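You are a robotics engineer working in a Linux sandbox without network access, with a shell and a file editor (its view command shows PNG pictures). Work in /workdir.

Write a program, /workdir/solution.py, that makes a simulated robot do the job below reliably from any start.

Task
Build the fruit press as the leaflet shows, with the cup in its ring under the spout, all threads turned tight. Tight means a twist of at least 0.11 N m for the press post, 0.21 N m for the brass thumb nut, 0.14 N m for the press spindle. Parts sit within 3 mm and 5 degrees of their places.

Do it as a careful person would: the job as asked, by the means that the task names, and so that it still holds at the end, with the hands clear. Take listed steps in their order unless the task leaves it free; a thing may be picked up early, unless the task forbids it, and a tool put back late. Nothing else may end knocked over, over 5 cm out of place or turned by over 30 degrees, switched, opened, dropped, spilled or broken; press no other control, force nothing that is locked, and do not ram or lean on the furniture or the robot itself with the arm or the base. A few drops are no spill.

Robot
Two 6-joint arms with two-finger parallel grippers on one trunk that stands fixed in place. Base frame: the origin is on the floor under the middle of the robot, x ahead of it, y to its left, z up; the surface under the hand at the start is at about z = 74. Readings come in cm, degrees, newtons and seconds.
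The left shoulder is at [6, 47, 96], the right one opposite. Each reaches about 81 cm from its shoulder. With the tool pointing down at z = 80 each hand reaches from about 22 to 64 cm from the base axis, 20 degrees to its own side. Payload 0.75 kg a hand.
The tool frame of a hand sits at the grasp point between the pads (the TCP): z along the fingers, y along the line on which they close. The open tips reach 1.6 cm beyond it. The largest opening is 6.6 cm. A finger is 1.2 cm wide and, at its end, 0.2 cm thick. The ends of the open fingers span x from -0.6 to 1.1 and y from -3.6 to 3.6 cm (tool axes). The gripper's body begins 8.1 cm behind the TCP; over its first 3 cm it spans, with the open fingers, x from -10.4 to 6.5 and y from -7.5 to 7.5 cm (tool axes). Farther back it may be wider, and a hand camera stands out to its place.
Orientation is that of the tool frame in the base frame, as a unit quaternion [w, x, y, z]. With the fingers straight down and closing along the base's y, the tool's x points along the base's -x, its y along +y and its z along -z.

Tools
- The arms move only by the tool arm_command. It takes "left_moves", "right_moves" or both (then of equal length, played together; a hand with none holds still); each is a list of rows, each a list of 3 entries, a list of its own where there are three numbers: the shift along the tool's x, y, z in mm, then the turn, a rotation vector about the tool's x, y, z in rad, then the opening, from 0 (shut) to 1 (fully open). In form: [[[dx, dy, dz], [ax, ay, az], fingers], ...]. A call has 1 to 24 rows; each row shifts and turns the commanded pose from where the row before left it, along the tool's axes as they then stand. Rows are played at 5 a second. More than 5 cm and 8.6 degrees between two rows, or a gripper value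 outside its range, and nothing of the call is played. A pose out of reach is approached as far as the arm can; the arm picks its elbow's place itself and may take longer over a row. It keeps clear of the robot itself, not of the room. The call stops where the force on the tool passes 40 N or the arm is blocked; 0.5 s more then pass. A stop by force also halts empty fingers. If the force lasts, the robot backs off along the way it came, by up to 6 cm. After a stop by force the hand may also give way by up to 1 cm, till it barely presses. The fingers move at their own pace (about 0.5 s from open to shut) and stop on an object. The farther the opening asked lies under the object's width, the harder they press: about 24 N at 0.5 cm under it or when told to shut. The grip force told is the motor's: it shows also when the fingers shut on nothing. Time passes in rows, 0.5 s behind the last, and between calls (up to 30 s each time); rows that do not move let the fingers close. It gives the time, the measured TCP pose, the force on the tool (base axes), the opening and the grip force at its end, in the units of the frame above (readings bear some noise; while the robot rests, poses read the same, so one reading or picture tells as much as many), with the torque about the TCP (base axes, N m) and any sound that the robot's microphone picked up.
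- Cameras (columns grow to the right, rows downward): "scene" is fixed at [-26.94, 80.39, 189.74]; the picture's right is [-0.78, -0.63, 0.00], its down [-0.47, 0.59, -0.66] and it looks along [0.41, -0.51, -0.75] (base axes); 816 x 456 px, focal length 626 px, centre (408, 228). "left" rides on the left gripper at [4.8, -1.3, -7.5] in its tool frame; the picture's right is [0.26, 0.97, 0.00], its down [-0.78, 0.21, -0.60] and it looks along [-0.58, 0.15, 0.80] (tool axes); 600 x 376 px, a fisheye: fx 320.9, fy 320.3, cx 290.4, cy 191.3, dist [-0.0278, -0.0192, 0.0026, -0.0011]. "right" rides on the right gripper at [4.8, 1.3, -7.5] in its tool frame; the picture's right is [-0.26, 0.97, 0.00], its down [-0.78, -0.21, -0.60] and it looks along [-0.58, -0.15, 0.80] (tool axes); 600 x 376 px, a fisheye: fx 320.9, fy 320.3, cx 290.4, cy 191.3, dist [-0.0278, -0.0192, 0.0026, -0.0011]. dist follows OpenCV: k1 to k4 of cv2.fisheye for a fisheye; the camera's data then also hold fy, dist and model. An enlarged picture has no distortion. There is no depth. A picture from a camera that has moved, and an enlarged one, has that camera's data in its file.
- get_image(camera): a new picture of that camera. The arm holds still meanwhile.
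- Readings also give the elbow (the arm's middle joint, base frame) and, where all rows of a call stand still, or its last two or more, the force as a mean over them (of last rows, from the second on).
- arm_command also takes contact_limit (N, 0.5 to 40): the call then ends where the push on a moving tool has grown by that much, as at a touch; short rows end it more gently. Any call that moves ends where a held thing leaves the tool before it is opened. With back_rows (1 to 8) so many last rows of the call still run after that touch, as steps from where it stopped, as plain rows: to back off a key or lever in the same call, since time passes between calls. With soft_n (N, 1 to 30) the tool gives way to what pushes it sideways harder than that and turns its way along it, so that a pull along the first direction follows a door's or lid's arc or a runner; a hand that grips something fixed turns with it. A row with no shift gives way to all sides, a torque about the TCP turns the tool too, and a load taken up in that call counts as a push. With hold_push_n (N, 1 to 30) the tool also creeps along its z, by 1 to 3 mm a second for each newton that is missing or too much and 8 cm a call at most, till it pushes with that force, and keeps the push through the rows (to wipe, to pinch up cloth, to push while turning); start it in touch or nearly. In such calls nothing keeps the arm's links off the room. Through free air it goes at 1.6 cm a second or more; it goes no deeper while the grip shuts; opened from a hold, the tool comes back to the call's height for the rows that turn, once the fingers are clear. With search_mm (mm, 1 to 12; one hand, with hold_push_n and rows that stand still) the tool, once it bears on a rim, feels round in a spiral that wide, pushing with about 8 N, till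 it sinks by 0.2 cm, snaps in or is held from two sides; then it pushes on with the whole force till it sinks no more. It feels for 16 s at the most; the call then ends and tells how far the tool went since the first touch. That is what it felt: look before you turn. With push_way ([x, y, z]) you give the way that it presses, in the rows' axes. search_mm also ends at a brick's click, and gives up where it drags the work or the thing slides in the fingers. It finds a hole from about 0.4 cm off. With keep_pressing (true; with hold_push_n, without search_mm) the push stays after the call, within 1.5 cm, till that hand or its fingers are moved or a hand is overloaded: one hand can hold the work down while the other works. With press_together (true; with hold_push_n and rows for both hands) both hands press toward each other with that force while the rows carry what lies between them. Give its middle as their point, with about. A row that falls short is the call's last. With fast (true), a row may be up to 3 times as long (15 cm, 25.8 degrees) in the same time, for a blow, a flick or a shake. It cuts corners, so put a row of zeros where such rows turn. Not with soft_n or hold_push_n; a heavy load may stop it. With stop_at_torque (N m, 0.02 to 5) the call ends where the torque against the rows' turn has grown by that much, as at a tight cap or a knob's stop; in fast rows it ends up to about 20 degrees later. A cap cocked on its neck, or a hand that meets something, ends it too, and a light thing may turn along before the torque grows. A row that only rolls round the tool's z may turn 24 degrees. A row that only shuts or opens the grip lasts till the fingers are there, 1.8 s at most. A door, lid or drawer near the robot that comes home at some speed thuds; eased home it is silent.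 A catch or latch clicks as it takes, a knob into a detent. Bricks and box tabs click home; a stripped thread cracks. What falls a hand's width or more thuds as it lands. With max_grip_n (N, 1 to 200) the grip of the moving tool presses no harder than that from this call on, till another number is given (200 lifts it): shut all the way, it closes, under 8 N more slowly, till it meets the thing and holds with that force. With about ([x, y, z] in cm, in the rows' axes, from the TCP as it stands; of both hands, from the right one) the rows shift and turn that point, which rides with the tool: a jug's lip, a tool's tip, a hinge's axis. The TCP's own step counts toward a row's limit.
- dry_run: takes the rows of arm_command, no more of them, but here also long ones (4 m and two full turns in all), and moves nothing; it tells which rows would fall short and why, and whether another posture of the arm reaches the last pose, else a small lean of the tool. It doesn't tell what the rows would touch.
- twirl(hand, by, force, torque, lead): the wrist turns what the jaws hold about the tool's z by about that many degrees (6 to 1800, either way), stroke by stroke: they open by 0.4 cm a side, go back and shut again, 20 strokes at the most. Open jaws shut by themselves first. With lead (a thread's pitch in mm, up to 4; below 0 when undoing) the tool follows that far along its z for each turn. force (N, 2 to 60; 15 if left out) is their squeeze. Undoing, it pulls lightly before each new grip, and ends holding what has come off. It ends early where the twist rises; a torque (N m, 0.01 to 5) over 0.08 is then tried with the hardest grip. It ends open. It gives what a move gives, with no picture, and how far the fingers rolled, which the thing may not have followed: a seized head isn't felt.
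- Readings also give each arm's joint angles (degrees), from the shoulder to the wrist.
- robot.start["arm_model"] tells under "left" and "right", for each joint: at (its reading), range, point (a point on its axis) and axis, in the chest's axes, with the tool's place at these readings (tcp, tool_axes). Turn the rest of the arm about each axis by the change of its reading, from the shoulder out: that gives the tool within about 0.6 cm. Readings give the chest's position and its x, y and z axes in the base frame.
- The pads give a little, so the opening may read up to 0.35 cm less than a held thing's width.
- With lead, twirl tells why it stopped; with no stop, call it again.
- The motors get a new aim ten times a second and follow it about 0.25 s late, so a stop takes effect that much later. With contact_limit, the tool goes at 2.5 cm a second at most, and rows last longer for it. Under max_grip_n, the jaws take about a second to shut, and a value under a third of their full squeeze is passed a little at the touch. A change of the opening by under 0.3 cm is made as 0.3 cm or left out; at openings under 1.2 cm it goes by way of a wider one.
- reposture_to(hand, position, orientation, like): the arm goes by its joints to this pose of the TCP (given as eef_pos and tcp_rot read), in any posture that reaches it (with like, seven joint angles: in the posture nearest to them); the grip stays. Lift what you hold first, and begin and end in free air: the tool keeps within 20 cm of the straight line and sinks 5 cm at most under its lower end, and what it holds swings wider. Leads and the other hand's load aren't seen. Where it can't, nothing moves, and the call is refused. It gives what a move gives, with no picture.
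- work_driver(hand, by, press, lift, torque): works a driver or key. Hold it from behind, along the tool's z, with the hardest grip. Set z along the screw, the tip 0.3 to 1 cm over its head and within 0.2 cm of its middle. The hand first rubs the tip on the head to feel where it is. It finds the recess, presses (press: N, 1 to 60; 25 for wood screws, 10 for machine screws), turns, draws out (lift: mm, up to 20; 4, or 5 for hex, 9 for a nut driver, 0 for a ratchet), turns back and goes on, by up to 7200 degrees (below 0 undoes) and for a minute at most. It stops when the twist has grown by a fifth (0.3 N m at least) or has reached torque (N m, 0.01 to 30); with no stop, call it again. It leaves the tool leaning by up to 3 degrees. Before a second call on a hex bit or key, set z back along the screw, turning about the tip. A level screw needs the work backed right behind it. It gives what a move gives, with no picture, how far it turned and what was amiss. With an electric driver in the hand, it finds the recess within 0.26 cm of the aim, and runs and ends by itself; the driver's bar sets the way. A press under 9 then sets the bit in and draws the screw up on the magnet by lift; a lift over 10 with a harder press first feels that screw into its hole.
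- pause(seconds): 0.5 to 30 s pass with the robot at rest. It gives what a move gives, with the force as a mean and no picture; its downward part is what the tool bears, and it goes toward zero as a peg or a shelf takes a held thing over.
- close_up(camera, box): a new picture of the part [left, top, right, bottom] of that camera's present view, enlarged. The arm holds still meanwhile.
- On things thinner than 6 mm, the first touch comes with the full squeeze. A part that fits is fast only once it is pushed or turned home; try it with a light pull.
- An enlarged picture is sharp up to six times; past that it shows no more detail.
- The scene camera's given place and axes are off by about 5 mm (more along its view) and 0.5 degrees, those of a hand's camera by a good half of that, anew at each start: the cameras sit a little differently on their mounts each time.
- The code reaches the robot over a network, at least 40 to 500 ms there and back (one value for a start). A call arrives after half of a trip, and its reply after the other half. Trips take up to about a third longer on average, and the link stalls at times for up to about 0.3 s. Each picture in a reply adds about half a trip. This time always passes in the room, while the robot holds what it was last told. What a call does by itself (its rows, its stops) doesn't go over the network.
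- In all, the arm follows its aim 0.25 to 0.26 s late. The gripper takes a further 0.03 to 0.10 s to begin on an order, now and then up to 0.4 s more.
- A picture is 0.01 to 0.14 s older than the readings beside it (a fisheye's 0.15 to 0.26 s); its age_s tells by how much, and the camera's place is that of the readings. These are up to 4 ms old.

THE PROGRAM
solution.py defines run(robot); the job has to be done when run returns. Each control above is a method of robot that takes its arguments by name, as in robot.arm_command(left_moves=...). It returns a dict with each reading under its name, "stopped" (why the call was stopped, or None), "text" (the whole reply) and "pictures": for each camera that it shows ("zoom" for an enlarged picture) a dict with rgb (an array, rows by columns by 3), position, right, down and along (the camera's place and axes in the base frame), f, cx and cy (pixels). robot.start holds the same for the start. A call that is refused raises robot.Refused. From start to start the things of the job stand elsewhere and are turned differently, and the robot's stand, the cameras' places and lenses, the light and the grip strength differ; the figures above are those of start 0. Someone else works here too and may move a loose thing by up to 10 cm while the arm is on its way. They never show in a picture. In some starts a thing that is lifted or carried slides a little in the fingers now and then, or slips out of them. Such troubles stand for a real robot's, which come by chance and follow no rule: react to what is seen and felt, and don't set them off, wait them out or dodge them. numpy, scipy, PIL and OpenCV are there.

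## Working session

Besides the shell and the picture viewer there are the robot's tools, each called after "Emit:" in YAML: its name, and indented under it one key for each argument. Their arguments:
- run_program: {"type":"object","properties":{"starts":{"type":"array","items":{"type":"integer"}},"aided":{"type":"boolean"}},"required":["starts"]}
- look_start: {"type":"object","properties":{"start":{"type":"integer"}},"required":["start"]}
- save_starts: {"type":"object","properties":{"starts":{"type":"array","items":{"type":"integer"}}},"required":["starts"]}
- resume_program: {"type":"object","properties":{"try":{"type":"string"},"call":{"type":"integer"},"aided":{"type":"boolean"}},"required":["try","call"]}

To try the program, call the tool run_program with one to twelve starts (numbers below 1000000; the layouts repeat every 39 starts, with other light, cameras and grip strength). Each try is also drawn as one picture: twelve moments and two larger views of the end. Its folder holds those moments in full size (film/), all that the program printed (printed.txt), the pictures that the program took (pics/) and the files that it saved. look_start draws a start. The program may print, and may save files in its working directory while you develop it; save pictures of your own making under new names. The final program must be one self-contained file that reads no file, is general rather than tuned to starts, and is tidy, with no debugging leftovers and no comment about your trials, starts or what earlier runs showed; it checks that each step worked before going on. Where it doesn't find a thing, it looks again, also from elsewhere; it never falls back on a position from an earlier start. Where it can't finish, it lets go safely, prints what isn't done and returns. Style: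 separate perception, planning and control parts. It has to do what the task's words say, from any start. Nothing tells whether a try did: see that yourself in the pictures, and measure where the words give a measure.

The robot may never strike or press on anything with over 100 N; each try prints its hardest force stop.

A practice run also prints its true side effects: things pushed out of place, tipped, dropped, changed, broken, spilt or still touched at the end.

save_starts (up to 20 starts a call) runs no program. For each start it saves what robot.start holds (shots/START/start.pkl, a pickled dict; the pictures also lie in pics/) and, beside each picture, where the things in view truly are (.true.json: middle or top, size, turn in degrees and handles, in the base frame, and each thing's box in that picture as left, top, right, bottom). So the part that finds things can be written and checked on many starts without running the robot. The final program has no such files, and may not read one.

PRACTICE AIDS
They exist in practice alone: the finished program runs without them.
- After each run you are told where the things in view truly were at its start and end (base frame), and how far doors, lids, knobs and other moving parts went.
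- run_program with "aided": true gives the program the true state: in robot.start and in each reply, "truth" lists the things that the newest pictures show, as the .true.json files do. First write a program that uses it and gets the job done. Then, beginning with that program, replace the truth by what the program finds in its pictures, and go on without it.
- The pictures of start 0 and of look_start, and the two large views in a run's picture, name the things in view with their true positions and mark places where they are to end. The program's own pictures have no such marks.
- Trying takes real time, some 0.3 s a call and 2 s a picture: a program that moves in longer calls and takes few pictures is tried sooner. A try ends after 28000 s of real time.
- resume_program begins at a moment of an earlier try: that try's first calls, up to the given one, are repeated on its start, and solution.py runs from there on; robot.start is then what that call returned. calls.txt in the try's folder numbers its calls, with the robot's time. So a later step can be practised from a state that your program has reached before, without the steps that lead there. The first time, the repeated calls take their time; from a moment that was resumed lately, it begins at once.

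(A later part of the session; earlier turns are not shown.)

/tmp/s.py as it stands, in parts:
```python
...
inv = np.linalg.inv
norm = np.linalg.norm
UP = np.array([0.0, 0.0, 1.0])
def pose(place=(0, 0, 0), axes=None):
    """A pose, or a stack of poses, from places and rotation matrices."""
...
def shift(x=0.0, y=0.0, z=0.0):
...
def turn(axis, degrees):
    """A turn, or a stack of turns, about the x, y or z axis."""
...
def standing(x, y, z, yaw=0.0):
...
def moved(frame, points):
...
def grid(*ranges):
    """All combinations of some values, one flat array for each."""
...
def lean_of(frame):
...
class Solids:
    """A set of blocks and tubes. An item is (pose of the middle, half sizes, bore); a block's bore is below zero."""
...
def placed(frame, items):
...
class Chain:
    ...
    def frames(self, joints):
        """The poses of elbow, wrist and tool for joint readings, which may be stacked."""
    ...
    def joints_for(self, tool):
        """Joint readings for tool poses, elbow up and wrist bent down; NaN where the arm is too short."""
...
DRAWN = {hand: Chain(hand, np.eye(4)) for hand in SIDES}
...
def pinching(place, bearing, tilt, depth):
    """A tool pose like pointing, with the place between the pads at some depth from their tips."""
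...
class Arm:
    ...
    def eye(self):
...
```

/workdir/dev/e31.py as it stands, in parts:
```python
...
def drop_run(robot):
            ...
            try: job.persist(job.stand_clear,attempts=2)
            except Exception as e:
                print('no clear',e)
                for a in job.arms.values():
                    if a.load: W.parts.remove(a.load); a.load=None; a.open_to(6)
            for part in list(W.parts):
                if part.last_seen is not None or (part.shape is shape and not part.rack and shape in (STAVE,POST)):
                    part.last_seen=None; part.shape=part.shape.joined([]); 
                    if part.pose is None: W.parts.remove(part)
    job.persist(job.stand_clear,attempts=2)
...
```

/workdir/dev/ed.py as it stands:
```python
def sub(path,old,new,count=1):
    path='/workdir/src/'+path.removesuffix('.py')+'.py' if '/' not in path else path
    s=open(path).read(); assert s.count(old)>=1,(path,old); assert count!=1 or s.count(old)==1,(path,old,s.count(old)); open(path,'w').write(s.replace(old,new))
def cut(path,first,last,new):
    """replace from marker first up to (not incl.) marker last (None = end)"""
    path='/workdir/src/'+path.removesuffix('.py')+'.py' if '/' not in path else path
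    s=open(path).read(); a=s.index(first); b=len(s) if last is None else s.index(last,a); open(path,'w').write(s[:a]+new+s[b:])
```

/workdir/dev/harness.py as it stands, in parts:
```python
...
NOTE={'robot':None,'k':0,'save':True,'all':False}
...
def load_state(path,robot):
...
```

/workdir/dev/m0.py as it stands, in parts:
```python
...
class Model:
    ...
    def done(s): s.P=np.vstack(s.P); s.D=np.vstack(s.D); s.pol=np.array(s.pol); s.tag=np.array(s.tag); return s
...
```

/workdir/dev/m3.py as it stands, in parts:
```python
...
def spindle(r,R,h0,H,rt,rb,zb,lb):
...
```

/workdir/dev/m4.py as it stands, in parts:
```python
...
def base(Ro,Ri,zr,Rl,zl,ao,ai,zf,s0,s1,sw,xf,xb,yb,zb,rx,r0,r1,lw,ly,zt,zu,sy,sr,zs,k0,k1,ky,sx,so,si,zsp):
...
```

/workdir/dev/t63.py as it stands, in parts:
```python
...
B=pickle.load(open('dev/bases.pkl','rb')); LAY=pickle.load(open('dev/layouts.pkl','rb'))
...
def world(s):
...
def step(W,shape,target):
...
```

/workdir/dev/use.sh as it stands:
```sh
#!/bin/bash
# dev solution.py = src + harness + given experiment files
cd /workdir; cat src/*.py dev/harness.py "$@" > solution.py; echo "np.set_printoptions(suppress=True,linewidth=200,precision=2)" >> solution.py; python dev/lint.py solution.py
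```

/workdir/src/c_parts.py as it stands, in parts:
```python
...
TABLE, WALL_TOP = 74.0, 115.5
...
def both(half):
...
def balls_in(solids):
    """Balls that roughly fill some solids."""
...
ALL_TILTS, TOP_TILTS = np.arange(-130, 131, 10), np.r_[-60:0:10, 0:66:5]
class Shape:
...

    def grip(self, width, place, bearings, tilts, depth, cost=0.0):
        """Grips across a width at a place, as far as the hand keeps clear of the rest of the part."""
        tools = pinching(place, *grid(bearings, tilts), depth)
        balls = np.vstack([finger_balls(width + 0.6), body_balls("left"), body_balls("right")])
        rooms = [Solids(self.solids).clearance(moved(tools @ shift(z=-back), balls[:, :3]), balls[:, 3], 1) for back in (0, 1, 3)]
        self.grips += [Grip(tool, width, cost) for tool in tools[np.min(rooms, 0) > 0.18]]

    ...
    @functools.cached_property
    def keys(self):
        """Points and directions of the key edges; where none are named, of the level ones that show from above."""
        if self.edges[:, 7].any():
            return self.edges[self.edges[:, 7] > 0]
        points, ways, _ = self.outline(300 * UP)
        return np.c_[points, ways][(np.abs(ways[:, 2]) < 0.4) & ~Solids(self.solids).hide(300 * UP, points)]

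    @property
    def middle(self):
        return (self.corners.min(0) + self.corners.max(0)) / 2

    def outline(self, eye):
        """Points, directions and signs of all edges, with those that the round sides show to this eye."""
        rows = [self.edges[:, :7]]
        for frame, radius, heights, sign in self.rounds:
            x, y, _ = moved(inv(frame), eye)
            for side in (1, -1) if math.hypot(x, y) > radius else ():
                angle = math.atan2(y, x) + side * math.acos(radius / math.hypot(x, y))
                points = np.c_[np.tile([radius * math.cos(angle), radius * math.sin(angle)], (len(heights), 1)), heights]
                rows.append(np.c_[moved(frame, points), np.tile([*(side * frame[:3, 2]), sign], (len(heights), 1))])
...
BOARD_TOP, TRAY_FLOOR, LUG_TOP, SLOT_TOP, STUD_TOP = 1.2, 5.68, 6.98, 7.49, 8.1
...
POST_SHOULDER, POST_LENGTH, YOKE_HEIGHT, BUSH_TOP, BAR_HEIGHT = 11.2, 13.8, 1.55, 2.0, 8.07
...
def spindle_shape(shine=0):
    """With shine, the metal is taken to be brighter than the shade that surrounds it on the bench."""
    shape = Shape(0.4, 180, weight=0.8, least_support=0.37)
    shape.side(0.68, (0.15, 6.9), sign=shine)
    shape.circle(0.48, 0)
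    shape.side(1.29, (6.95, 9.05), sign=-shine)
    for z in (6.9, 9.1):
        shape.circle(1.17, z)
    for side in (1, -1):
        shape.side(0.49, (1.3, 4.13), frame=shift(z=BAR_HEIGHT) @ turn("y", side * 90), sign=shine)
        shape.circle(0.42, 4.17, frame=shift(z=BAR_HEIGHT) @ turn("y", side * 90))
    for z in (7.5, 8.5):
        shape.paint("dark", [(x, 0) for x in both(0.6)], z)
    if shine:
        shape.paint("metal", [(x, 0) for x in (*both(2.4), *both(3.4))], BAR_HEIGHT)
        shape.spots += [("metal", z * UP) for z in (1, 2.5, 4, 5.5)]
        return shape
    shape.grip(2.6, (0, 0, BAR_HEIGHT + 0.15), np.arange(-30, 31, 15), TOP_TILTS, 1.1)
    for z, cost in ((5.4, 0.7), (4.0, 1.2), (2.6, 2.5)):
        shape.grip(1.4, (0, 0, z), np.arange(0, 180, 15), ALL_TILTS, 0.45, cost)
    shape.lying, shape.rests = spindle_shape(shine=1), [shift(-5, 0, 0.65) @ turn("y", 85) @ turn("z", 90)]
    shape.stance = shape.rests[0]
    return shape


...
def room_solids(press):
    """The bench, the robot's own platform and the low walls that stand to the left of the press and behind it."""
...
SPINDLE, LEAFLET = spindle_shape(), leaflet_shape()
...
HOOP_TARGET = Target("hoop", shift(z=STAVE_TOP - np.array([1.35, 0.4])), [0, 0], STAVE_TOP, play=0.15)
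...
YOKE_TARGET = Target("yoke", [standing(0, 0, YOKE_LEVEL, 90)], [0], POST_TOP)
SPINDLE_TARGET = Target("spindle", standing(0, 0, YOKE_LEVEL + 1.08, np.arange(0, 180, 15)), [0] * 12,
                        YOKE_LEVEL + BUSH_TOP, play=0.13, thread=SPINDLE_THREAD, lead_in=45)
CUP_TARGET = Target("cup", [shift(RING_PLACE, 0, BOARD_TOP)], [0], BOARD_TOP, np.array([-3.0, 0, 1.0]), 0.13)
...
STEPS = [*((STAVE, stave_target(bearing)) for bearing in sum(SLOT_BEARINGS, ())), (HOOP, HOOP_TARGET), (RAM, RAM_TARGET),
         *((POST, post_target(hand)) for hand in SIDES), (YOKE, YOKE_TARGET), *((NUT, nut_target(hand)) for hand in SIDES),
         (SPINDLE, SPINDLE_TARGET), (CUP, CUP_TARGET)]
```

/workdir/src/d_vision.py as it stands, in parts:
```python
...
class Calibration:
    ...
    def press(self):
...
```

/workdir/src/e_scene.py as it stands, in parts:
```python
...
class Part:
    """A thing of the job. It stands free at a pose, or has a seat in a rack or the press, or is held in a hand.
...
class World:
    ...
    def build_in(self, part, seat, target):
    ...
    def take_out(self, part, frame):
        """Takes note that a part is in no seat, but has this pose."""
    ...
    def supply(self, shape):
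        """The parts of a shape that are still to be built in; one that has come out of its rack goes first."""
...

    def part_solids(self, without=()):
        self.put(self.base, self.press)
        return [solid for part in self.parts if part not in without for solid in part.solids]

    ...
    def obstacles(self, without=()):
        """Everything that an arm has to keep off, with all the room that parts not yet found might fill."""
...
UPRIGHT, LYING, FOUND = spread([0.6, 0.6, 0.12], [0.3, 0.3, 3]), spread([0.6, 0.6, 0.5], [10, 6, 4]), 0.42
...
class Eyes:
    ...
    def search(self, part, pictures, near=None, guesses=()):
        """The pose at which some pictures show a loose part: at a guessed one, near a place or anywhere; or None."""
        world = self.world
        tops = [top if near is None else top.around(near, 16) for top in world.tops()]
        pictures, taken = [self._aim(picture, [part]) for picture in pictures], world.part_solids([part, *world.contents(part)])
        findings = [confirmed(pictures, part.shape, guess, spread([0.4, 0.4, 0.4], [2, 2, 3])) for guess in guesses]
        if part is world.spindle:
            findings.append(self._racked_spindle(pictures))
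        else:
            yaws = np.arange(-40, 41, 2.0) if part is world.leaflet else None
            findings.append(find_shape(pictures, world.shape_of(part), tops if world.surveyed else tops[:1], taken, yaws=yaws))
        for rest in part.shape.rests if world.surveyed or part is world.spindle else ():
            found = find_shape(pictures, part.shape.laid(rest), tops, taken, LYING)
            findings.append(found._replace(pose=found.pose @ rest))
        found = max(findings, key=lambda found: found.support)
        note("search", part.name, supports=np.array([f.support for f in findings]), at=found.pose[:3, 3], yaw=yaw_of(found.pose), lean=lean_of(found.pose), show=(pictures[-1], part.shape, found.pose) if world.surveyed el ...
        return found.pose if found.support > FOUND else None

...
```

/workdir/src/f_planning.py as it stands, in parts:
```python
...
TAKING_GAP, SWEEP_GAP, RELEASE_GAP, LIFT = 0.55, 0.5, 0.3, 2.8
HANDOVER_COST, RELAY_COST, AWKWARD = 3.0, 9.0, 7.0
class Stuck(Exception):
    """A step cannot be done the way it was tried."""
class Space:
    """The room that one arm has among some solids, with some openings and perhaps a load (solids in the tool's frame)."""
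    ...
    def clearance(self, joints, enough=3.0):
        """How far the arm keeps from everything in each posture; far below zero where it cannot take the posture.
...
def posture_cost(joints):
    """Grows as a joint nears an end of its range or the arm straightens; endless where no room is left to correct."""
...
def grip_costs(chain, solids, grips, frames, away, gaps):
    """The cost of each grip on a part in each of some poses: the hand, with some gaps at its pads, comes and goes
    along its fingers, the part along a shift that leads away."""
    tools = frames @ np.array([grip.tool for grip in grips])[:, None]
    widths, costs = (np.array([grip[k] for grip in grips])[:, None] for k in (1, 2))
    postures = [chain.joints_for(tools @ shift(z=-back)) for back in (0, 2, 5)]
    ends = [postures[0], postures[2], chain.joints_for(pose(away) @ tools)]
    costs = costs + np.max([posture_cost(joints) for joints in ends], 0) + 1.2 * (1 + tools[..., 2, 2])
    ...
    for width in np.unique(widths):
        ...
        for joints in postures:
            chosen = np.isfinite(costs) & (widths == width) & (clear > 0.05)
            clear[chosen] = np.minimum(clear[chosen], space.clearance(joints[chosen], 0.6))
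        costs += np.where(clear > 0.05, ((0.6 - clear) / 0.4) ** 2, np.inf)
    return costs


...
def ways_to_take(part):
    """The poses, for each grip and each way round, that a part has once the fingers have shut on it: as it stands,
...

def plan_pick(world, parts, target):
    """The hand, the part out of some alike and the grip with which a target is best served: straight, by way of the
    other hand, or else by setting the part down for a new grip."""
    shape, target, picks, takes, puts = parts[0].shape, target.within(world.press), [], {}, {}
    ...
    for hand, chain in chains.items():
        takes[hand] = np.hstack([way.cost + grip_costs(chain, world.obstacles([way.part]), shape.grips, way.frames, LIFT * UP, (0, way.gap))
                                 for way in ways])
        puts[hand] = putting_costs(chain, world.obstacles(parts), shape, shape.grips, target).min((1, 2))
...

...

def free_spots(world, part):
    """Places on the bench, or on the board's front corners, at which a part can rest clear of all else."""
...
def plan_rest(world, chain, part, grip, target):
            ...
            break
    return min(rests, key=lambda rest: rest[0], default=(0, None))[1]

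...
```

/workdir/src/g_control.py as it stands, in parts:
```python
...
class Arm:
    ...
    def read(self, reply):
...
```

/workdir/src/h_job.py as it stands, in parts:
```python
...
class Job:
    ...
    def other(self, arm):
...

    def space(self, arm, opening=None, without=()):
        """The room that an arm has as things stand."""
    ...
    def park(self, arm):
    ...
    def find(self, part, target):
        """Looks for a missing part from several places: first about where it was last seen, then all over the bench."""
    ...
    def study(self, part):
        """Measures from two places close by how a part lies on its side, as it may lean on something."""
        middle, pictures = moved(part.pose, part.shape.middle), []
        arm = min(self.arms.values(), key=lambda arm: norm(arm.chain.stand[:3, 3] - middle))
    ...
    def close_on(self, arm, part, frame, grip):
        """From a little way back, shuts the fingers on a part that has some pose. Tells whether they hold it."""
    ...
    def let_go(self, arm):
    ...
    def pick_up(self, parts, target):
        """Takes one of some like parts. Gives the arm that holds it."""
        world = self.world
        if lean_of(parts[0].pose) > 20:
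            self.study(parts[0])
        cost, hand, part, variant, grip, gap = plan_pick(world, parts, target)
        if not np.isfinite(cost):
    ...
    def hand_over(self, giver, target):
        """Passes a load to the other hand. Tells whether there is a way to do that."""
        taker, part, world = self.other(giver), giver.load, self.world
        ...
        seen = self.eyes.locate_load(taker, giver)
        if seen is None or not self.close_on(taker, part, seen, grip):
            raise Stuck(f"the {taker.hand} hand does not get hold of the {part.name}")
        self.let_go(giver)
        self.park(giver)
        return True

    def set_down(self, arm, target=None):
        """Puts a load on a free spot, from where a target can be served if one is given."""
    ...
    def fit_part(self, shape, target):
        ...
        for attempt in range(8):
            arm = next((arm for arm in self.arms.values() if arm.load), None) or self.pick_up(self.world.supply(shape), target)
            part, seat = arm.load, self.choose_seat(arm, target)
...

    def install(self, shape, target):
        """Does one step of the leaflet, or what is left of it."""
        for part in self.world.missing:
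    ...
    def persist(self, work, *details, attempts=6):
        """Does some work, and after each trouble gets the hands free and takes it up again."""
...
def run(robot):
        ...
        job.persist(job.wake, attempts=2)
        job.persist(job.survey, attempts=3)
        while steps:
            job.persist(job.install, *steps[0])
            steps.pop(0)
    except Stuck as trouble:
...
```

```bash
cd /workdir; export OMP_NUM_THREADS=1 OPENBLAS_NUM_THREADS=1; cat > dev/t80.py <<'E'
exec(open('/workdir/dev/lib.py').read())
NOTE['save']=False
out={}
for f in sorted(glob.glob('/workdir/runs/0[3-9]*_start*')):
    s=int(f.split('start')[1])%39
    for g in glob.glob(f+'/state/*_survey*'):
        try: O=load_state(g,None).world
        except Exception as e: continue
        if O.spindle.pose is not None: out[s]=(f,O)
for s,(f,O) in sorted(out.items()):
    p=inv(O.press)@O.spindle.pose
    print(s,f[-12:],'press',O.press[:2,3].round(0),'foot',p[:3,3].round(1),'hub',moved(p,(0,0,8)).round(1),'bar z %.2f'%p[2,0])
E
python dev/t80.py
```

```text
0 /039_start78 press [41. 10.] foot [  9.1 -11.9   0.8] hub [ 17.  -10.3   0.5] bar z 0.08
1 /039_start79 press [46.  5.] foot [-23.9 -11.8  -0.1] hub [-16.5 -14.8   0.8] bar z 0.21
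2 /039_start80 press [46.  5.] foot [ 13.1 -47.1   0.3] hub [  6.8 -42.2   0.8] bar z -0.16
3 /039_start81 press [41. -0.] foot [  4.  -48.7   0. ] hub [  8.2 -42.    1.1] bar z -0.16
4 s/035_start4 press [41.  1.] foot [ 11.2 -10.4   1. ] hub [  5.4 -15.9   0.5] bar z -0.21
5 /038_start44 press [51.  0.] foot [  3.1 -12.3   0.7] hub [ -3.8 -16.3   0.8] bar z -0.31
7 s/035_start7 press [41.  0.] foot [-11.8   0.1   1.2] hub [-19.8  -1.    1.2] bar z -0.02
8 /039_start86 press [51.  5.] foot [ -5.6 -54.7  -0.1] hub [  1.9 -52.1   0.7] bar z 0.17
10 /039_start88 press [46. 15.] foot [ 15.2 -11.7   0.1] hub [  8.4 -16.    0.8] bar z -0.16
11 /038_start50 press [56.  5.] foot [ -6.7 -45.2   0.3] hub [ -5.4 -53.1   1. ] bar z 0.00
13 /039_start91 press [46.  5.] foot [-16.8 -15.6  -0.1] hub [-17.6  -7.8   1.4] bar z -0.04
14 /038_start53 press [56.  5.] foot [ -0.1 -24.2   0. ] hub [  2.6 -16.7   0.9] bar z -0.21
16 /038_start55 press [50. 10.] foot [ -2.9 -34.1   0.3] hub [ -2.8 -34.1   8.3] bar z 0.01
17 /038_start56 press [56. 10.] foot [-22.1 -39.9  -0.1] hub [-16.4 -45.5   0.4] bar z 0.15
19 /038_start58 press [51. -5.] foot [ 17.6 -43.2   1. ] hub [ 10.6 -39.4   1.6] bar z -0.10
20 /039_start98 press [45.  5.] foot [  2.8 -49.    0.4] hub [ -5.  -50.6   0.9] bar z -0.18
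21 /036_start21 press [51.  5.] foot [ -6.8 -28.3   0.3] hub [ -6.7 -28.3   8.3] bar z 0.01
22 /038_start61 press [56. -5.] foot [ -5.9 -34.    0.4] hub [ -5.8 -33.9   8.4] bar z 0.00
23 039_start101 press [46.  5.] foot [ -7.2 -29.9   0.3] hub [ -7.1 -30.    8.3] bar z 0.01
24 /038_start63 press [56. 11.] foot [  5.1 -38.9   0. ] hub [  1.  -45.6   1.4] bar z -0.18
25 /036_start25 press [46. 10.] foot [-20.9  -4.4   0.9] hub [-17.7   2.9   0.4] bar z -0.17
26 039_start104 press [51.  9.] foot [ -5.8 -30.7   0.2] hub [ -5.8 -30.7   8.2] bar z 0.00
28 /038_start67 press [51. -0.] foot [ -4.7 -57.3   0.1] hub [ -5.3 -49.4   0.7] bar z -0.10
29 039_start107 press [46. 10.] foot [-25.7  -7.4  -0.4] hub [-18.2  -4.9   1.1] bar z 0.20
30 /038_start69 press [51. 16.] foot [16.7 -8.5  0. ] hub [14.9 -0.8  0.9] bar z 0.18
33 039_start111 press [51. 15.] foot [ -8.1 -12.3   2.4] hub [-14.6 -16.9   1.9] bar z 0.08
34 /038_start73 press [41. 15.] foot [  3.8 -43.1   1.7] hub [  6.5 -50.6   2.3] bar z -0.20
35 /037_start35 press [42. 10.] foot [-19.3 -15.2   0.5] hub [-17.5  -7.4   1.4] bar z -0.24
36 /037_start36 press [41.  5.] foot [ -9.2 -47.1   0.1] hub [-12.5 -54.4   0.7] bar z -0.05
38 /038_start77 press [56. 15.] foot [-13.1 -52.2  -0.5] hub [ -5.2 -53.3  -0.7] bar z -0.07
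```

```bash
cd /workdir; export OMP_NUM_THREADS=1 OPENBLAS_NUM_THREADS=1; cat > dev/t80.py <<'E'
exec(open('/workdir/dev/t63.py').read().split("if __name__")[0])
out={}
for f in sorted(glob.glob('/workdir/runs/0[3-9]*_start*')):
    s=int(f.split('start')[1])%39
    for g in glob.glob(f+'/state/*_survey*'):
        try: O=load_state(g,None).world
        except Exception as e: continue
        if O.spindle.pose is not None: out[s]=(f,O)
res={}
for s,(f,O) in sorted(out.items()):
    B[s]=O.press.copy(); p=inv(O.press)@O.spindle.pose
    if lean_of(p)>45:
        def lev(q): return 1.2 if -15.87<q[0]<9.89 and abs(q[1])<13.4 else 0
        foot,hub=p[:3,3].copy(),moved(p,(0,0,8)); 
        zf=0.68+max(lev(foot),lev(moved(p,(0,0,3)))*1.0); zh=1.29+lev(hub)
        if lev(moved(p,(0,0,3))) and not lev(hub): zf=2.0
        yaw=math.degrees(math.atan2(*(hub-foot)[1::-1]))
        p=standing(foot[0],foot[1],zf,yaw)@turn('y',90-math.degrees(math.asin((zh-zf)/8)))@turn('z',90+10*np.sign(p[2,0])*np.sign(p[2,1])*(abs(p[2,0])>.1))
    res[s]=standing(*O.press[:2,3],74)@p
pickle.dump(res,open('dev/spindles.pkl','wb')); pickle.dump(B,open('dev/bases.pkl','wb'))
for s in res:
    W=world(s); a=plan_pick(W,[W.spindle],SPINDLE_TARGET); c0=plan_pick(W,[W.cup],CUP_TARGET)
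    for shape,t in STEPS[:-2]: W.build_in(W.supply(shape)[0],t.home,t)
    b=plan_pick(W,[W.spindle],SPINDLE_TARGET); c1=plan_pick(W,[W.cup],CUP_TARGET)
    print(s,'%s%.0f -> %s%.0f  cup %.0f -> %.0f'%(a.hand[0],a.cost,b.hand[0],b.cost,c0.cost,c1.cost),end=' | ',flush=True)
E
python dev/t80.py
```

```text
0 r5 -> r5  cup 0 -> 0 | 1 r2 -> r2  cup 0 -> 0 | 2 r2 -> r2  cup 0 -> 0 | 3 r2 -> r2  cup 0 -> 0 | 4 r3 -> r3  cup 0 -> 0 | 5 r3 -> r3  cup 0 -> 0 | 7 l3 -> l3  cup 0 -> 0 | 8 r2 -> r2  cup 0 -> 0 | 10 r16 -> r16  cup 0 -> 0 | 11 r2 -> r2  cup inf -> 0 | 13 linf -> linf  cup 0 -> 0 | 14 r6 -> r3  cup 0 -> 0 | 16 r1 -> r1  cup 0 -> 0 | 17 r3 -> r3  cup 0 -> 0 | 19 r2 -> r2  cup 0 -> 0 | 20 r2 -> r2  cup 0 -> 0 | 21 r1 -> r1  cup 0 -> 0 | 22 r1 -> r1  cup 0 -> 0 | 23 r1 -> r1  cup 0 -> 0 | 24 r3 -> r3  cup 6 -> 3 | 25 l2 -> l2  cup 0 -> 0 | 26 r2 -> r2  cup 0 -> 0 | 28 r2 -> r2  cup 0 -> 0 | 29 l2 -> l2  cup 0 -> 0 | 30 linf -> linf  cup 0 -> 0 | 33 l3 -> r3  cup 1 -> 1 | 34 r2 -> r2  cup 0 -> 0 | 35 l3 -> l3  cup 0 -> 0 | 36 r2 -> r2  cup 0 -> 0 | 38 r5 -> r5  cup 4 -> 7 | 
```

```bash
cd /workdir; export OMP_NUM_THREADS=1 OPENBLAS_NUM_THREADS=1; python - <<'E'
exec(open('dev/ed.py').read())
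sub('c_parts','''    def grip(self, width, place, bearings, tilts, depth, cost=0.0):
        """Grips across a width at a place, as far as the hand keeps clear of the rest of the part."""
        tools = pinching(place, *grid(bearings, tilts), depth)''','''    def grip(self, width, place, bearings, tilts, depth, cost=0.0, frame=np.eye(4)):
        """Grips across a width at a place, as far as the hand keeps clear of the rest of the part."""
        tools = frame @ pinching(place, *grid(bearings, tilts), depth)''')
sub('c_parts','''    shape.lying, shape.rests = spindle_shape(shine=1)''','''    shape.grip(1.0, (0, 0, 3.0), np.arange(0, 180, 15), ALL_TILTS, 0.4, 3.0, shift(z=BAR_HEIGHT) @ turn("y", 90))
    shape.lying, shape.rests = spindle_shape(shine=1)''')
E
cat > dev/t81.py <<'E'
exec(open('/workdir/dev/t63.py').read().split("if __name__")[0])
print(len(SPINDLE.grips))
for s in map(int,sys.argv[1:]):
    W=world(s)
    for k in (0,1):
        t=time.time(); a=plan_pick(W,[W.spindle],SPINDLE_TARGET); T=W.spindle.pose@a.variant@a.grip.tool
        print(s,k,'%s %.1f gap %.2f'%(a.hand,a.cost,a.gap),moved(a.grip.tool,(.3,0,1.15)).round(1),'z',T[:3,2].round(2),'y',T[:3,1].round(2),DRAWN[a.hand].joints_for(T).round(0),'%.1fs'%(time.time()-t))
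        for shape,t in STEPS[:-2]*(1-k): W.build_in(W.supply(shape)[0],t.home,t)
E
python dev/t81.py 30 13 10 0 38 14
```

```text
869
30 0 left inf gap 0.55 [-0.4  0.2  7.7] z [ 0.76 -0.62  0.16] y [-0.32 -0.15  0.94] [ 24.  78.  65. 163.  64.  82.] 2.7s
30 1 left inf gap 0.55 [-0.4  0.2  7.7] z [ 0.76 -0.62  0.16] y [-0.32 -0.15  0.94] [ 24.  78.  65. 163.  64.  82.] 3.6s
13 0 left 6.7 gap 0.55 [3.  0.  8.1] z [ 0.05 -0.43 -0.9 ] y [-0.1   0.9  -0.43] [66. 39. 96. 21. 22. 54.] 7.4s
13 1 left 6.7 gap 0.55 [3.  0.  8.1] z [ 0.05 -0.43 -0.9 ] y [-0.1   0.9  -0.43] [66. 39. 96. 21. 22. 54.] 7.5s
10 0 right 12.0 gap 0.69 [ 3.  -0.   8.1] z [ 0.22  0.4  -0.89] y [-0.73 -0.54 -0.42] [ 44.  65.  42.  11.  47. -91.] 3.5s
10 1 right 14.5 gap 0.84 [ 3.  -0.   8.1] z [ 0.02  0.76 -0.64] y [-0.56 -0.52 -0.64] [  35.   66.   51.   59.   46. -147.] 4.5s
0 0 right 4.7 gap 0.55 [-0.  0.  4.] z [ 0.38  0.31 -0.87] y [ 0.17 -0.95 -0.26] [  45.   58.   57.   -5.   36. -139.] 6.2s
0 1 right 4.9 gap 0.55 [-0.  0.  4.] z [ 0.38  0.31 -0.87] y [ 0.17 -0.95 -0.26] [  45.   58.   57.   -5.   36. -139.] 7.7s
38 0 right 5.0 gap 0.55 [0.  0.  5.4] z [ 0.25 -0.03 -0.97] y [-0.14 -0.99  0.  ] [  15.   29.  113.  -13.   25. -146.] 4.6s
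38 1 right 5.0 gap 0.55 [0.  0.  5.4] z [ 0.25 -0.03 -0.97] y [-0.14 -0.99  0.  ] [  15.   29.  113.  -13.   25. -146.] 5.4s
14 0 right 5.8 gap 0.55 [-0.  0.  4.] z [ 0.06  0.42 -0.91] y [ 0.94 -0.33 -0.09] [ 24.  56.  62.  27.  51. 120.] 3.2s
14 1 right 3.5 gap 0.55 [0.  0.  5.4] z [ 0.19  0.01 -0.98] y [ 0.92 -0.35  0.17] [ 34.  61.  48.  -6.  62. 147.] 3.2s
```

```bash
cd /workdir; export OMP_NUM_THREADS=1 OPENBLAS_NUM_THREADS=1; cat > dev/t79.py <<'E'
exec(open('/workdir/dev/lib.py').read())
NOTE['save']=False
job=load_state(sys.argv[1],None); W=job.world; part=W.spindle; shape=part.shape
chain=W.calibration.chains['left']
n0=len(shape.grips)
for a in np.arange(0,180,15):
    shape.grip(2.2,(0,0,1.29),[90],[0],0.42,3.0,shift(z=8.0)@turn('z',a)@turn('x',90)@turn('z',0))
    shape.grip(2.2,(0,0,1.29-0.0),[0],[0],0.42,3.0,shift(z=8.0)@turn('z',a)@turn('x',90)@turn('z',0))
print(len(shape.grips)-n0)
for way in ways_to_take(part):
    tools=way.frames@np.array([g.tool for g in shape.grips])[:,None]
    j=chain.joints_for(tools); sp2=Space(chain,room_solids(W.press)+W.base.solids,[1.4,1.4+2*way.gap])
    cl2=sp2.clearance(j.reshape(-1,6),0.6).reshape(j.shape[:2])
    print('way',way.cost)
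    for k,s in zip(*np.nonzero(cl2>-0.15)):
        T=tools[k,s]; print(k,s,shape.grips[k].cost,'clear %.2f'%(cl2[k,s]),j[k,s].round(1),'z',T[:3,2].round(2),'y',T[:3,1].round(2),'pc',posture_cost(j[k,s]).round(1),posture_cost(chain.joints_for(shift(z=2.8)@T)).round(1))
E
python dev/t79.py runs/038_start69/state/824_stuckspindle.pkl
```

```text
2
way 0
way 1.4285714285714286
810 0 3.0 clear 0.10 [19.  69.7 37.6 45.8 59.2 11.2] z [ 0.08 -0.65 -0.76] y [-0.2   0.73 -0.65] pc inf 2.9
way 1.4285714285714286
way 2.857142857142857
788 0 3.0 clear -0.01 [23.5 69.7 31.7 25.9 61.8 15.2] z [ 0.13 -0.43 -0.89] y [-0.02  0.9  -0.44] pc inf inf
811 0 3.0 clear 0.02 [19.7 65.7 45.7 46.8 52.4  1.2] z [ 0.14 -0.64 -0.76] y [-0.07  0.76 -0.65] pc 2.1 0.9
way 2.857142857142857
way 4.0
811 0 3.0 clear 0.24 [18.9 72.2 32.2 45.  63.1 -0.5] z [ 0.05 -0.65 -0.76] y [ 0.03  0.76 -0.65] pc inf inf
way 4.0
```

```bash
cd /workdir; export OMP_NUM_THREADS=1 OPENBLAS_NUM_THREADS=1; python - <<'E'
exec(open('dev/ed.py').read())
# grazing grips as a last resort
sub('f_planning','''            chosen = np.isfinite(costs) & (widths == width) & (clear > 0.05)''','''            chosen = np.isfinite(costs) & (widths == width) & (clear > -0.1)''')
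sub('f_planning','''        costs += np.where(clear > 0.05, ((0.6 - clear) / 0.4) ** 2, np.inf)''','''        costs += np.where(clear > -0.1, ((0.6 - clear) / 0.4) ** 2 + 100 * (0.05 - clear).clip(0), np.inf)''')
sub('f_planning','''def plan_pick(world, parts, target):
    """The hand, the part out of some alike and the grip with which a target is best served: straight, by way of the
    other hand, or else by setting the part down for a new grip."""''','''def plan_pick(world, parts, target, foreseen=()):
    """The hand, the part out of some alike and the grip with which a target is best served: straight, by way of the
    other hand, or else by setting the part down for a new grip. The hand also keeps off some foreseen solids."""''')
sub('f_planning','''        takes[hand] = np.hstack([way.cost + grip_costs(chain, world.obstacles([way.part]), shape.grips, way.frames, LIFT * UP, (0, way.gap))
                                 for way in ways])''','''        takes[hand] = np.hstack([way.cost + grip_costs(chain, [*world.obstacles([way.part]), *foreseen], shape.grips,
                                                       way.frames, LIFT * UP, (0, way.gap)) for way in ways])''')
cut('f_planning','def free_spots(world, part):','    return min(rests, key=lambda rest: rest[0], default=(0, None))[1]','''def barred_later(world, part, target):
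    """Whether a part will be much harder to take once the steps before its own are done."""
    before = itertools.takewhile(lambda step: step[1] is not target, STEPS)
    built = [solid for shape, earlier in before for solid in placed(world.press @ earlier.home, shape.solids)]
    return plan_pick(world, [part], target, built).cost > plan_pick(world, [part], target).cost + 2


def free_rests(world, part, near):
    """Spot by spot, from near a place on, the poses in which a part can rest on the bench or the board's front corners."""
    shape, solids, balls = part.shape, Solids(world.obstacles([part])), balls_in(part.shape.solids)
    ways = (turn("z", np.arange(0, 360, 15))[:, None] @ shape.stance @ shape.symmetries[::len(shape.symmetries) // 2]).reshape(-1, 4, 4)
    spots = world.press @ np.concatenate([standing(-12, both(8.5), BOARD_TOP), standing(*grid(range(-18, 28, 4), range(-56, 57, 4), 0))])
    for spot in spots[np.argsort(norm(spots[:, :3, 3] - near, axis=1))]:
        frames = spot @ ways
        corners = moved(inv(world.press) @ frames, shape.corners)
        borne = corners[..., 0].min(1) > -20.5 if spot[2, 3] < TABLE + 0.5 else np.ptp(corners[..., :2], axis=1).max(1) < 6.5
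        frames = frames[borne & (solids.clearance(moved(shift(z=1.3) @ frames, balls[:, :3]), balls[:, 3], 1.2) > 1.0)]
        if len(frames):
            yield frames


def plan_rest(world, chain, part, grip, target):
    """The pose at which a hand should set its load down: close by, or where a target is then served best; or None."""
    rests = []
    for frames in free_rests(world, part, chain.stand[:3, 3] * [0, 0 if target else 0.5, 0] + [32, 0, TABLE]):
        costs = grip_costs(chain, world.obstacles([part]), [grip], frames, LIFT * UP, (RELEASE_GAP,))[0]
        if costs.min() < AWKWARD:
            resting = Part(part.name, part.shape)
            resting.pose = frames[costs.argmin()]
            rests.append((costs.min() + (plan_pick(world, [resting], target).cost if target else 0), resting.pose))
        if len(rests) == 6 or (rests and rests[-1][0] < 3):
            break
    return min(rests, key=lambda rest: rest[0], default=(0, None))[1]''')
sub('h_job','''        if seen is None or not self.close_on(taker, part, seen, grip):
            raise Stuck(f"the {taker.hand} hand does not get hold of the {part.name}")
        self.let_go(giver)
        self.park(giver)
        return True''','''        taken = seen is not None and self.close_on(taker, part, seen, grip)
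        self.let_go(giver if taken else taker)
        self.park(giver if taken else taker)
        return taken''')
sub('h_job','''"""Passes a load to the other hand. Tells whether there is a way to do that."""''','''"""Passes a load to the other hand. Tells whether that worked."""''')
sub('h_job','''            arm = next((arm for arm in self.arms.values() if arm.load), None) or self.pick_up(self.world.supply(shape), target)''','''            arm = self.holder or self.pick_up(self.world.supply(shape), target)''')
sub('h_job','''    def space(self, arm, opening=None, without=()):''','''    @property
    def holder(self):
        return next((arm for arm in self.arms.values() if arm.load), None)

    def space(self, arm, opening=None, without=()):''')
sub('h_job','''    def install(self, shape, target):
''','''    def fetch_early(self, part, target):
        """Moves a part from behind the press to the front, if the press would bar the way to it once it is built."""
        world = self.world
        if part in world.missing:
            self.find(part, target)
        if not self.holder and moved(inv(world.press) @ part.pose, part.shape.middle)[0] > 0:
            self.study(part)
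            if barred_later(world, part, target):
                self.pick_up([part], target)
        if self.holder:
            self.set_down(self.holder, target)

    def install(self, shape, target):
''')
sub('h_job','''        if lean_of(parts[0].pose) > 20:
            self.study(parts[0])
''','''        self.study(parts[0])
''')
sub('h_job','''        """Measures from two places close by how a part lies on its side, as it may lean on something."""
''','''        """If a part lies on its side, measures that from two places close by, as it may lean on something."""
        if lean_of(part.pose) < 20:
            return
''')
sub('h_job','''        job.persist(job.survey, attempts=3)
''','''        job.persist(job.survey, attempts=3)
        job.persist(job.fetch_early, job.world.spindle, SPINDLE_TARGET)
        job.persist(job.fetch_early, job.world.cup, CUP_TARGET)
''')
# like parts are not mistaken for each other
sub('e_scene','''        found = max(findings, key=lambda found: found.support)
''','''        found = max(findings, key=lambda found: found.support * (not world.has_twin(part, found.pose)))
''')
sub('e_scene','''        return found.pose if found.support > FOUND else None''','''        return found.pose if found.support > FOUND and not world.has_twin(part, found.pose) else None''')
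sub('e_scene','''    def part_solids(self, without=()):''','''    def has_twin(self, part, frame):
        """Whether another part of the same shape already fills much of the room that a part would take at a pose."""
        twins = Solids([solid for other in self.parts if other.shape is part.shape and other is not part for solid in other.solids])
        return np.mean(twins.clearance(moved(frame, balls_in(part.shape.solids)[:, :3])[:, None], 0, 1) < 0.3) > 0.3

    def part_solids(self, without=()):''')
E
grep -n "def cut" -A8 dev/ed.py; sed -i 's/; part.shape=part.shape.joined(\[\]); *$//; s/if part.pose is None: W.parts.remove(part)/W.parts.remove(part)/' dev/e31.py; tail -8 dev/e31.py; dev/use.sh dev/e30.py; python dev/t81.py 30 10
```

```text
4:def cut(path,first,last,new):
5-    """replace from marker first up to (not incl.) marker last (None = end)"""
6-    path='/workdir/src/'+path.removesuffix('.py')+'.py' if '/' not in path else path
7-    s=open(path).read(); a=s.index(first); b=len(s) if last is None else s.index(last,a); open(path,'w').write(s[:a]+new+s[b:])
                    part.last_seen=None
                    W.parts.remove(part)
    job.persist(job.stand_clear,attempts=2)
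_full=run
def run(robot):
    if 'truth' in robot.start and layout_of(robot.start) in DROP_LAYOUTS:
        NOTE['robot']=robot=Logged(robot); drop_run(robot); print('\ncalls',robot.n)
    else: _full(robot)Traceback (most recent call last):
  File "/workdir/dev/lint.py", line 2, in <module>
    src=open(sys.argv[1]).read(); top=symtable.symtable(src,'s','exec')
                                      ~~~~~~~~~~~~~~~~~^^^^^^^^^^^^^^^^
    top = _symtable.symtable(code, filename, compile_type)
  File "s", line 1702
    return min(rests, key=lambda rest: rest[0], default=(0, None))[1]    return min(rests, key=lambda rest: rest[0], default=(0, None))[1]
                                                                         ^^^^^^
SyntaxError: invalid syntax
Traceback (most recent call last):
  File "/workdir/dev/t81.py", line 1, in <module>
    exec(open('/workdir/dev/t63.py').read().split("if __name__")[0])
    ~~~~^^^^^^^^^^^^^^^^^^^^^^^^^^^^^^^^^^^^^^^^^^^^^^^^^^^^^^^^^^^^
  File "<string>", line 1, in <module>
  File "<string>", line 4, in <module>
  File "/workdir/src/f_planning.py", line 303
    return min(rests, key=lambda rest: rest[0], default=(0, None))[1]    return min(rests, key=lambda rest: rest[0], default=(0, None))[1]
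                                                                         ^^^^^^
SyntaxError: invalid syntax
```

```bash
cd /workdir; export OMP_NUM_THREADS=1 OPENBLAS_NUM_THREADS=1; python - <<'E'
exec(open('dev/ed.py').read())
sub('f_planning','''default=(0, None))[1]    return min(rests, key=lambda rest: rest[0], default=(0, None))[1]''','''default=(0, None))[1]''')
E
dev/use.sh dev/e30.py; python dev/t81.py 30 10
cat > dev/t82.py <<'E'
exec(open('/workdir/dev/t63.py').read().split("if __name__")[0])
for s in map(int,sys.argv[1:]):
    W=world(s); r=[]
    for part,t in ((W.spindle,SPINDLE_TARGET),(W.cup,CUP_TARGET)):
        if moved(inv(W.press)@part.pose,part.shape.middle)[0]>0 and barred_later(W,part,t):
            t0=time.time(); pk=plan_pick(W,[part],t); W.take_out(part,None); spot=plan_rest(W,DRAWN[pk.hand],part,pk.grip,t); part.pose=spot
            r.append((part.name,pk.hand,round(pk.cost,1),None if spot is None else (inv(W.press)@spot)[:3,3].round(0),round(plan_pick(W,[part],t).cost,1),'%.0fs'%(time.time()-t0)))
    for part,t in ((W.yoke,YOKE_TARGET),(W.hoop,HOOP_TARGET)):
        t0=time.time(); pk=plan_pick(W,[part],t); old=part.pose; W.take_out(part,None); spot=plan_rest(W,DRAWN[pk.hand],part,pk.grip,t); part.pose=old
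        r.append((part.name,None if spot is None else (inv(W.press)@spot)[:2,3].round(0),'%.0fs'%(time.time()-t0)))
    print(s,r,flush=True)
E
python dev/t82.py 30 10 38 0 17
```

```text
869
30 0 left 17.5 gap 0.84 [3.  0.  8.1] z [ 0.15 -0.63 -0.76] y [-0.03  0.77 -0.64] [20. 66. 46. 43. 53.  2.] 2.9s
30 1 left inf gap 0.55 [-0.4  0.2  7.7] z [ 0.76 -0.62  0.16] y [-0.32 -0.15  0.94] [ 24.  78.  65. 163.  64.  82.] 3.4s
10 0 right 12.0 gap 0.69 [ 3.  -0.   8.1] z [ 0.22  0.4  -0.89] y [-0.73 -0.54 -0.42] [ 44.  65.  42.  11.  47. -91.] 4.1s
10 1 right 13.3 gap 0.84 [ 3.  -0.   8.1] z [ 0.16  0.69 -0.71] y [-0.56 -0.52 -0.64] [  38.   60.   59.   52.   34. -141.] 5.4s
30 [('spindle', 'left', np.float64(17.5), array([-9., 21.,  1.]), np.float64(2.3), '25s'), ('yoke', array([-18., -28.]), '2s'), ('hoop', array([ 10., -28.]), '7s')]
10 [('yoke', array([-18., -28.]), '2s'), ('hoop', array([  2., -28.]), '2s')]
38 [('cup', 'left', np.float64(4.1), array([-14.,  32.,   0.]), np.float64(0.0), '2s'), ('yoke', array([-10.,  40.]), '3s'), ('hoop', array([  6., -32.]), '6s')]
0 [('yoke', array([  2., -44.]), '3s'), ('hoop', array([  6., -24.]), '0s')]
17 [('yoke', array([-18.,  44.]), '1s'), ('hoop', array([  6., -28.]), '8s')]
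```

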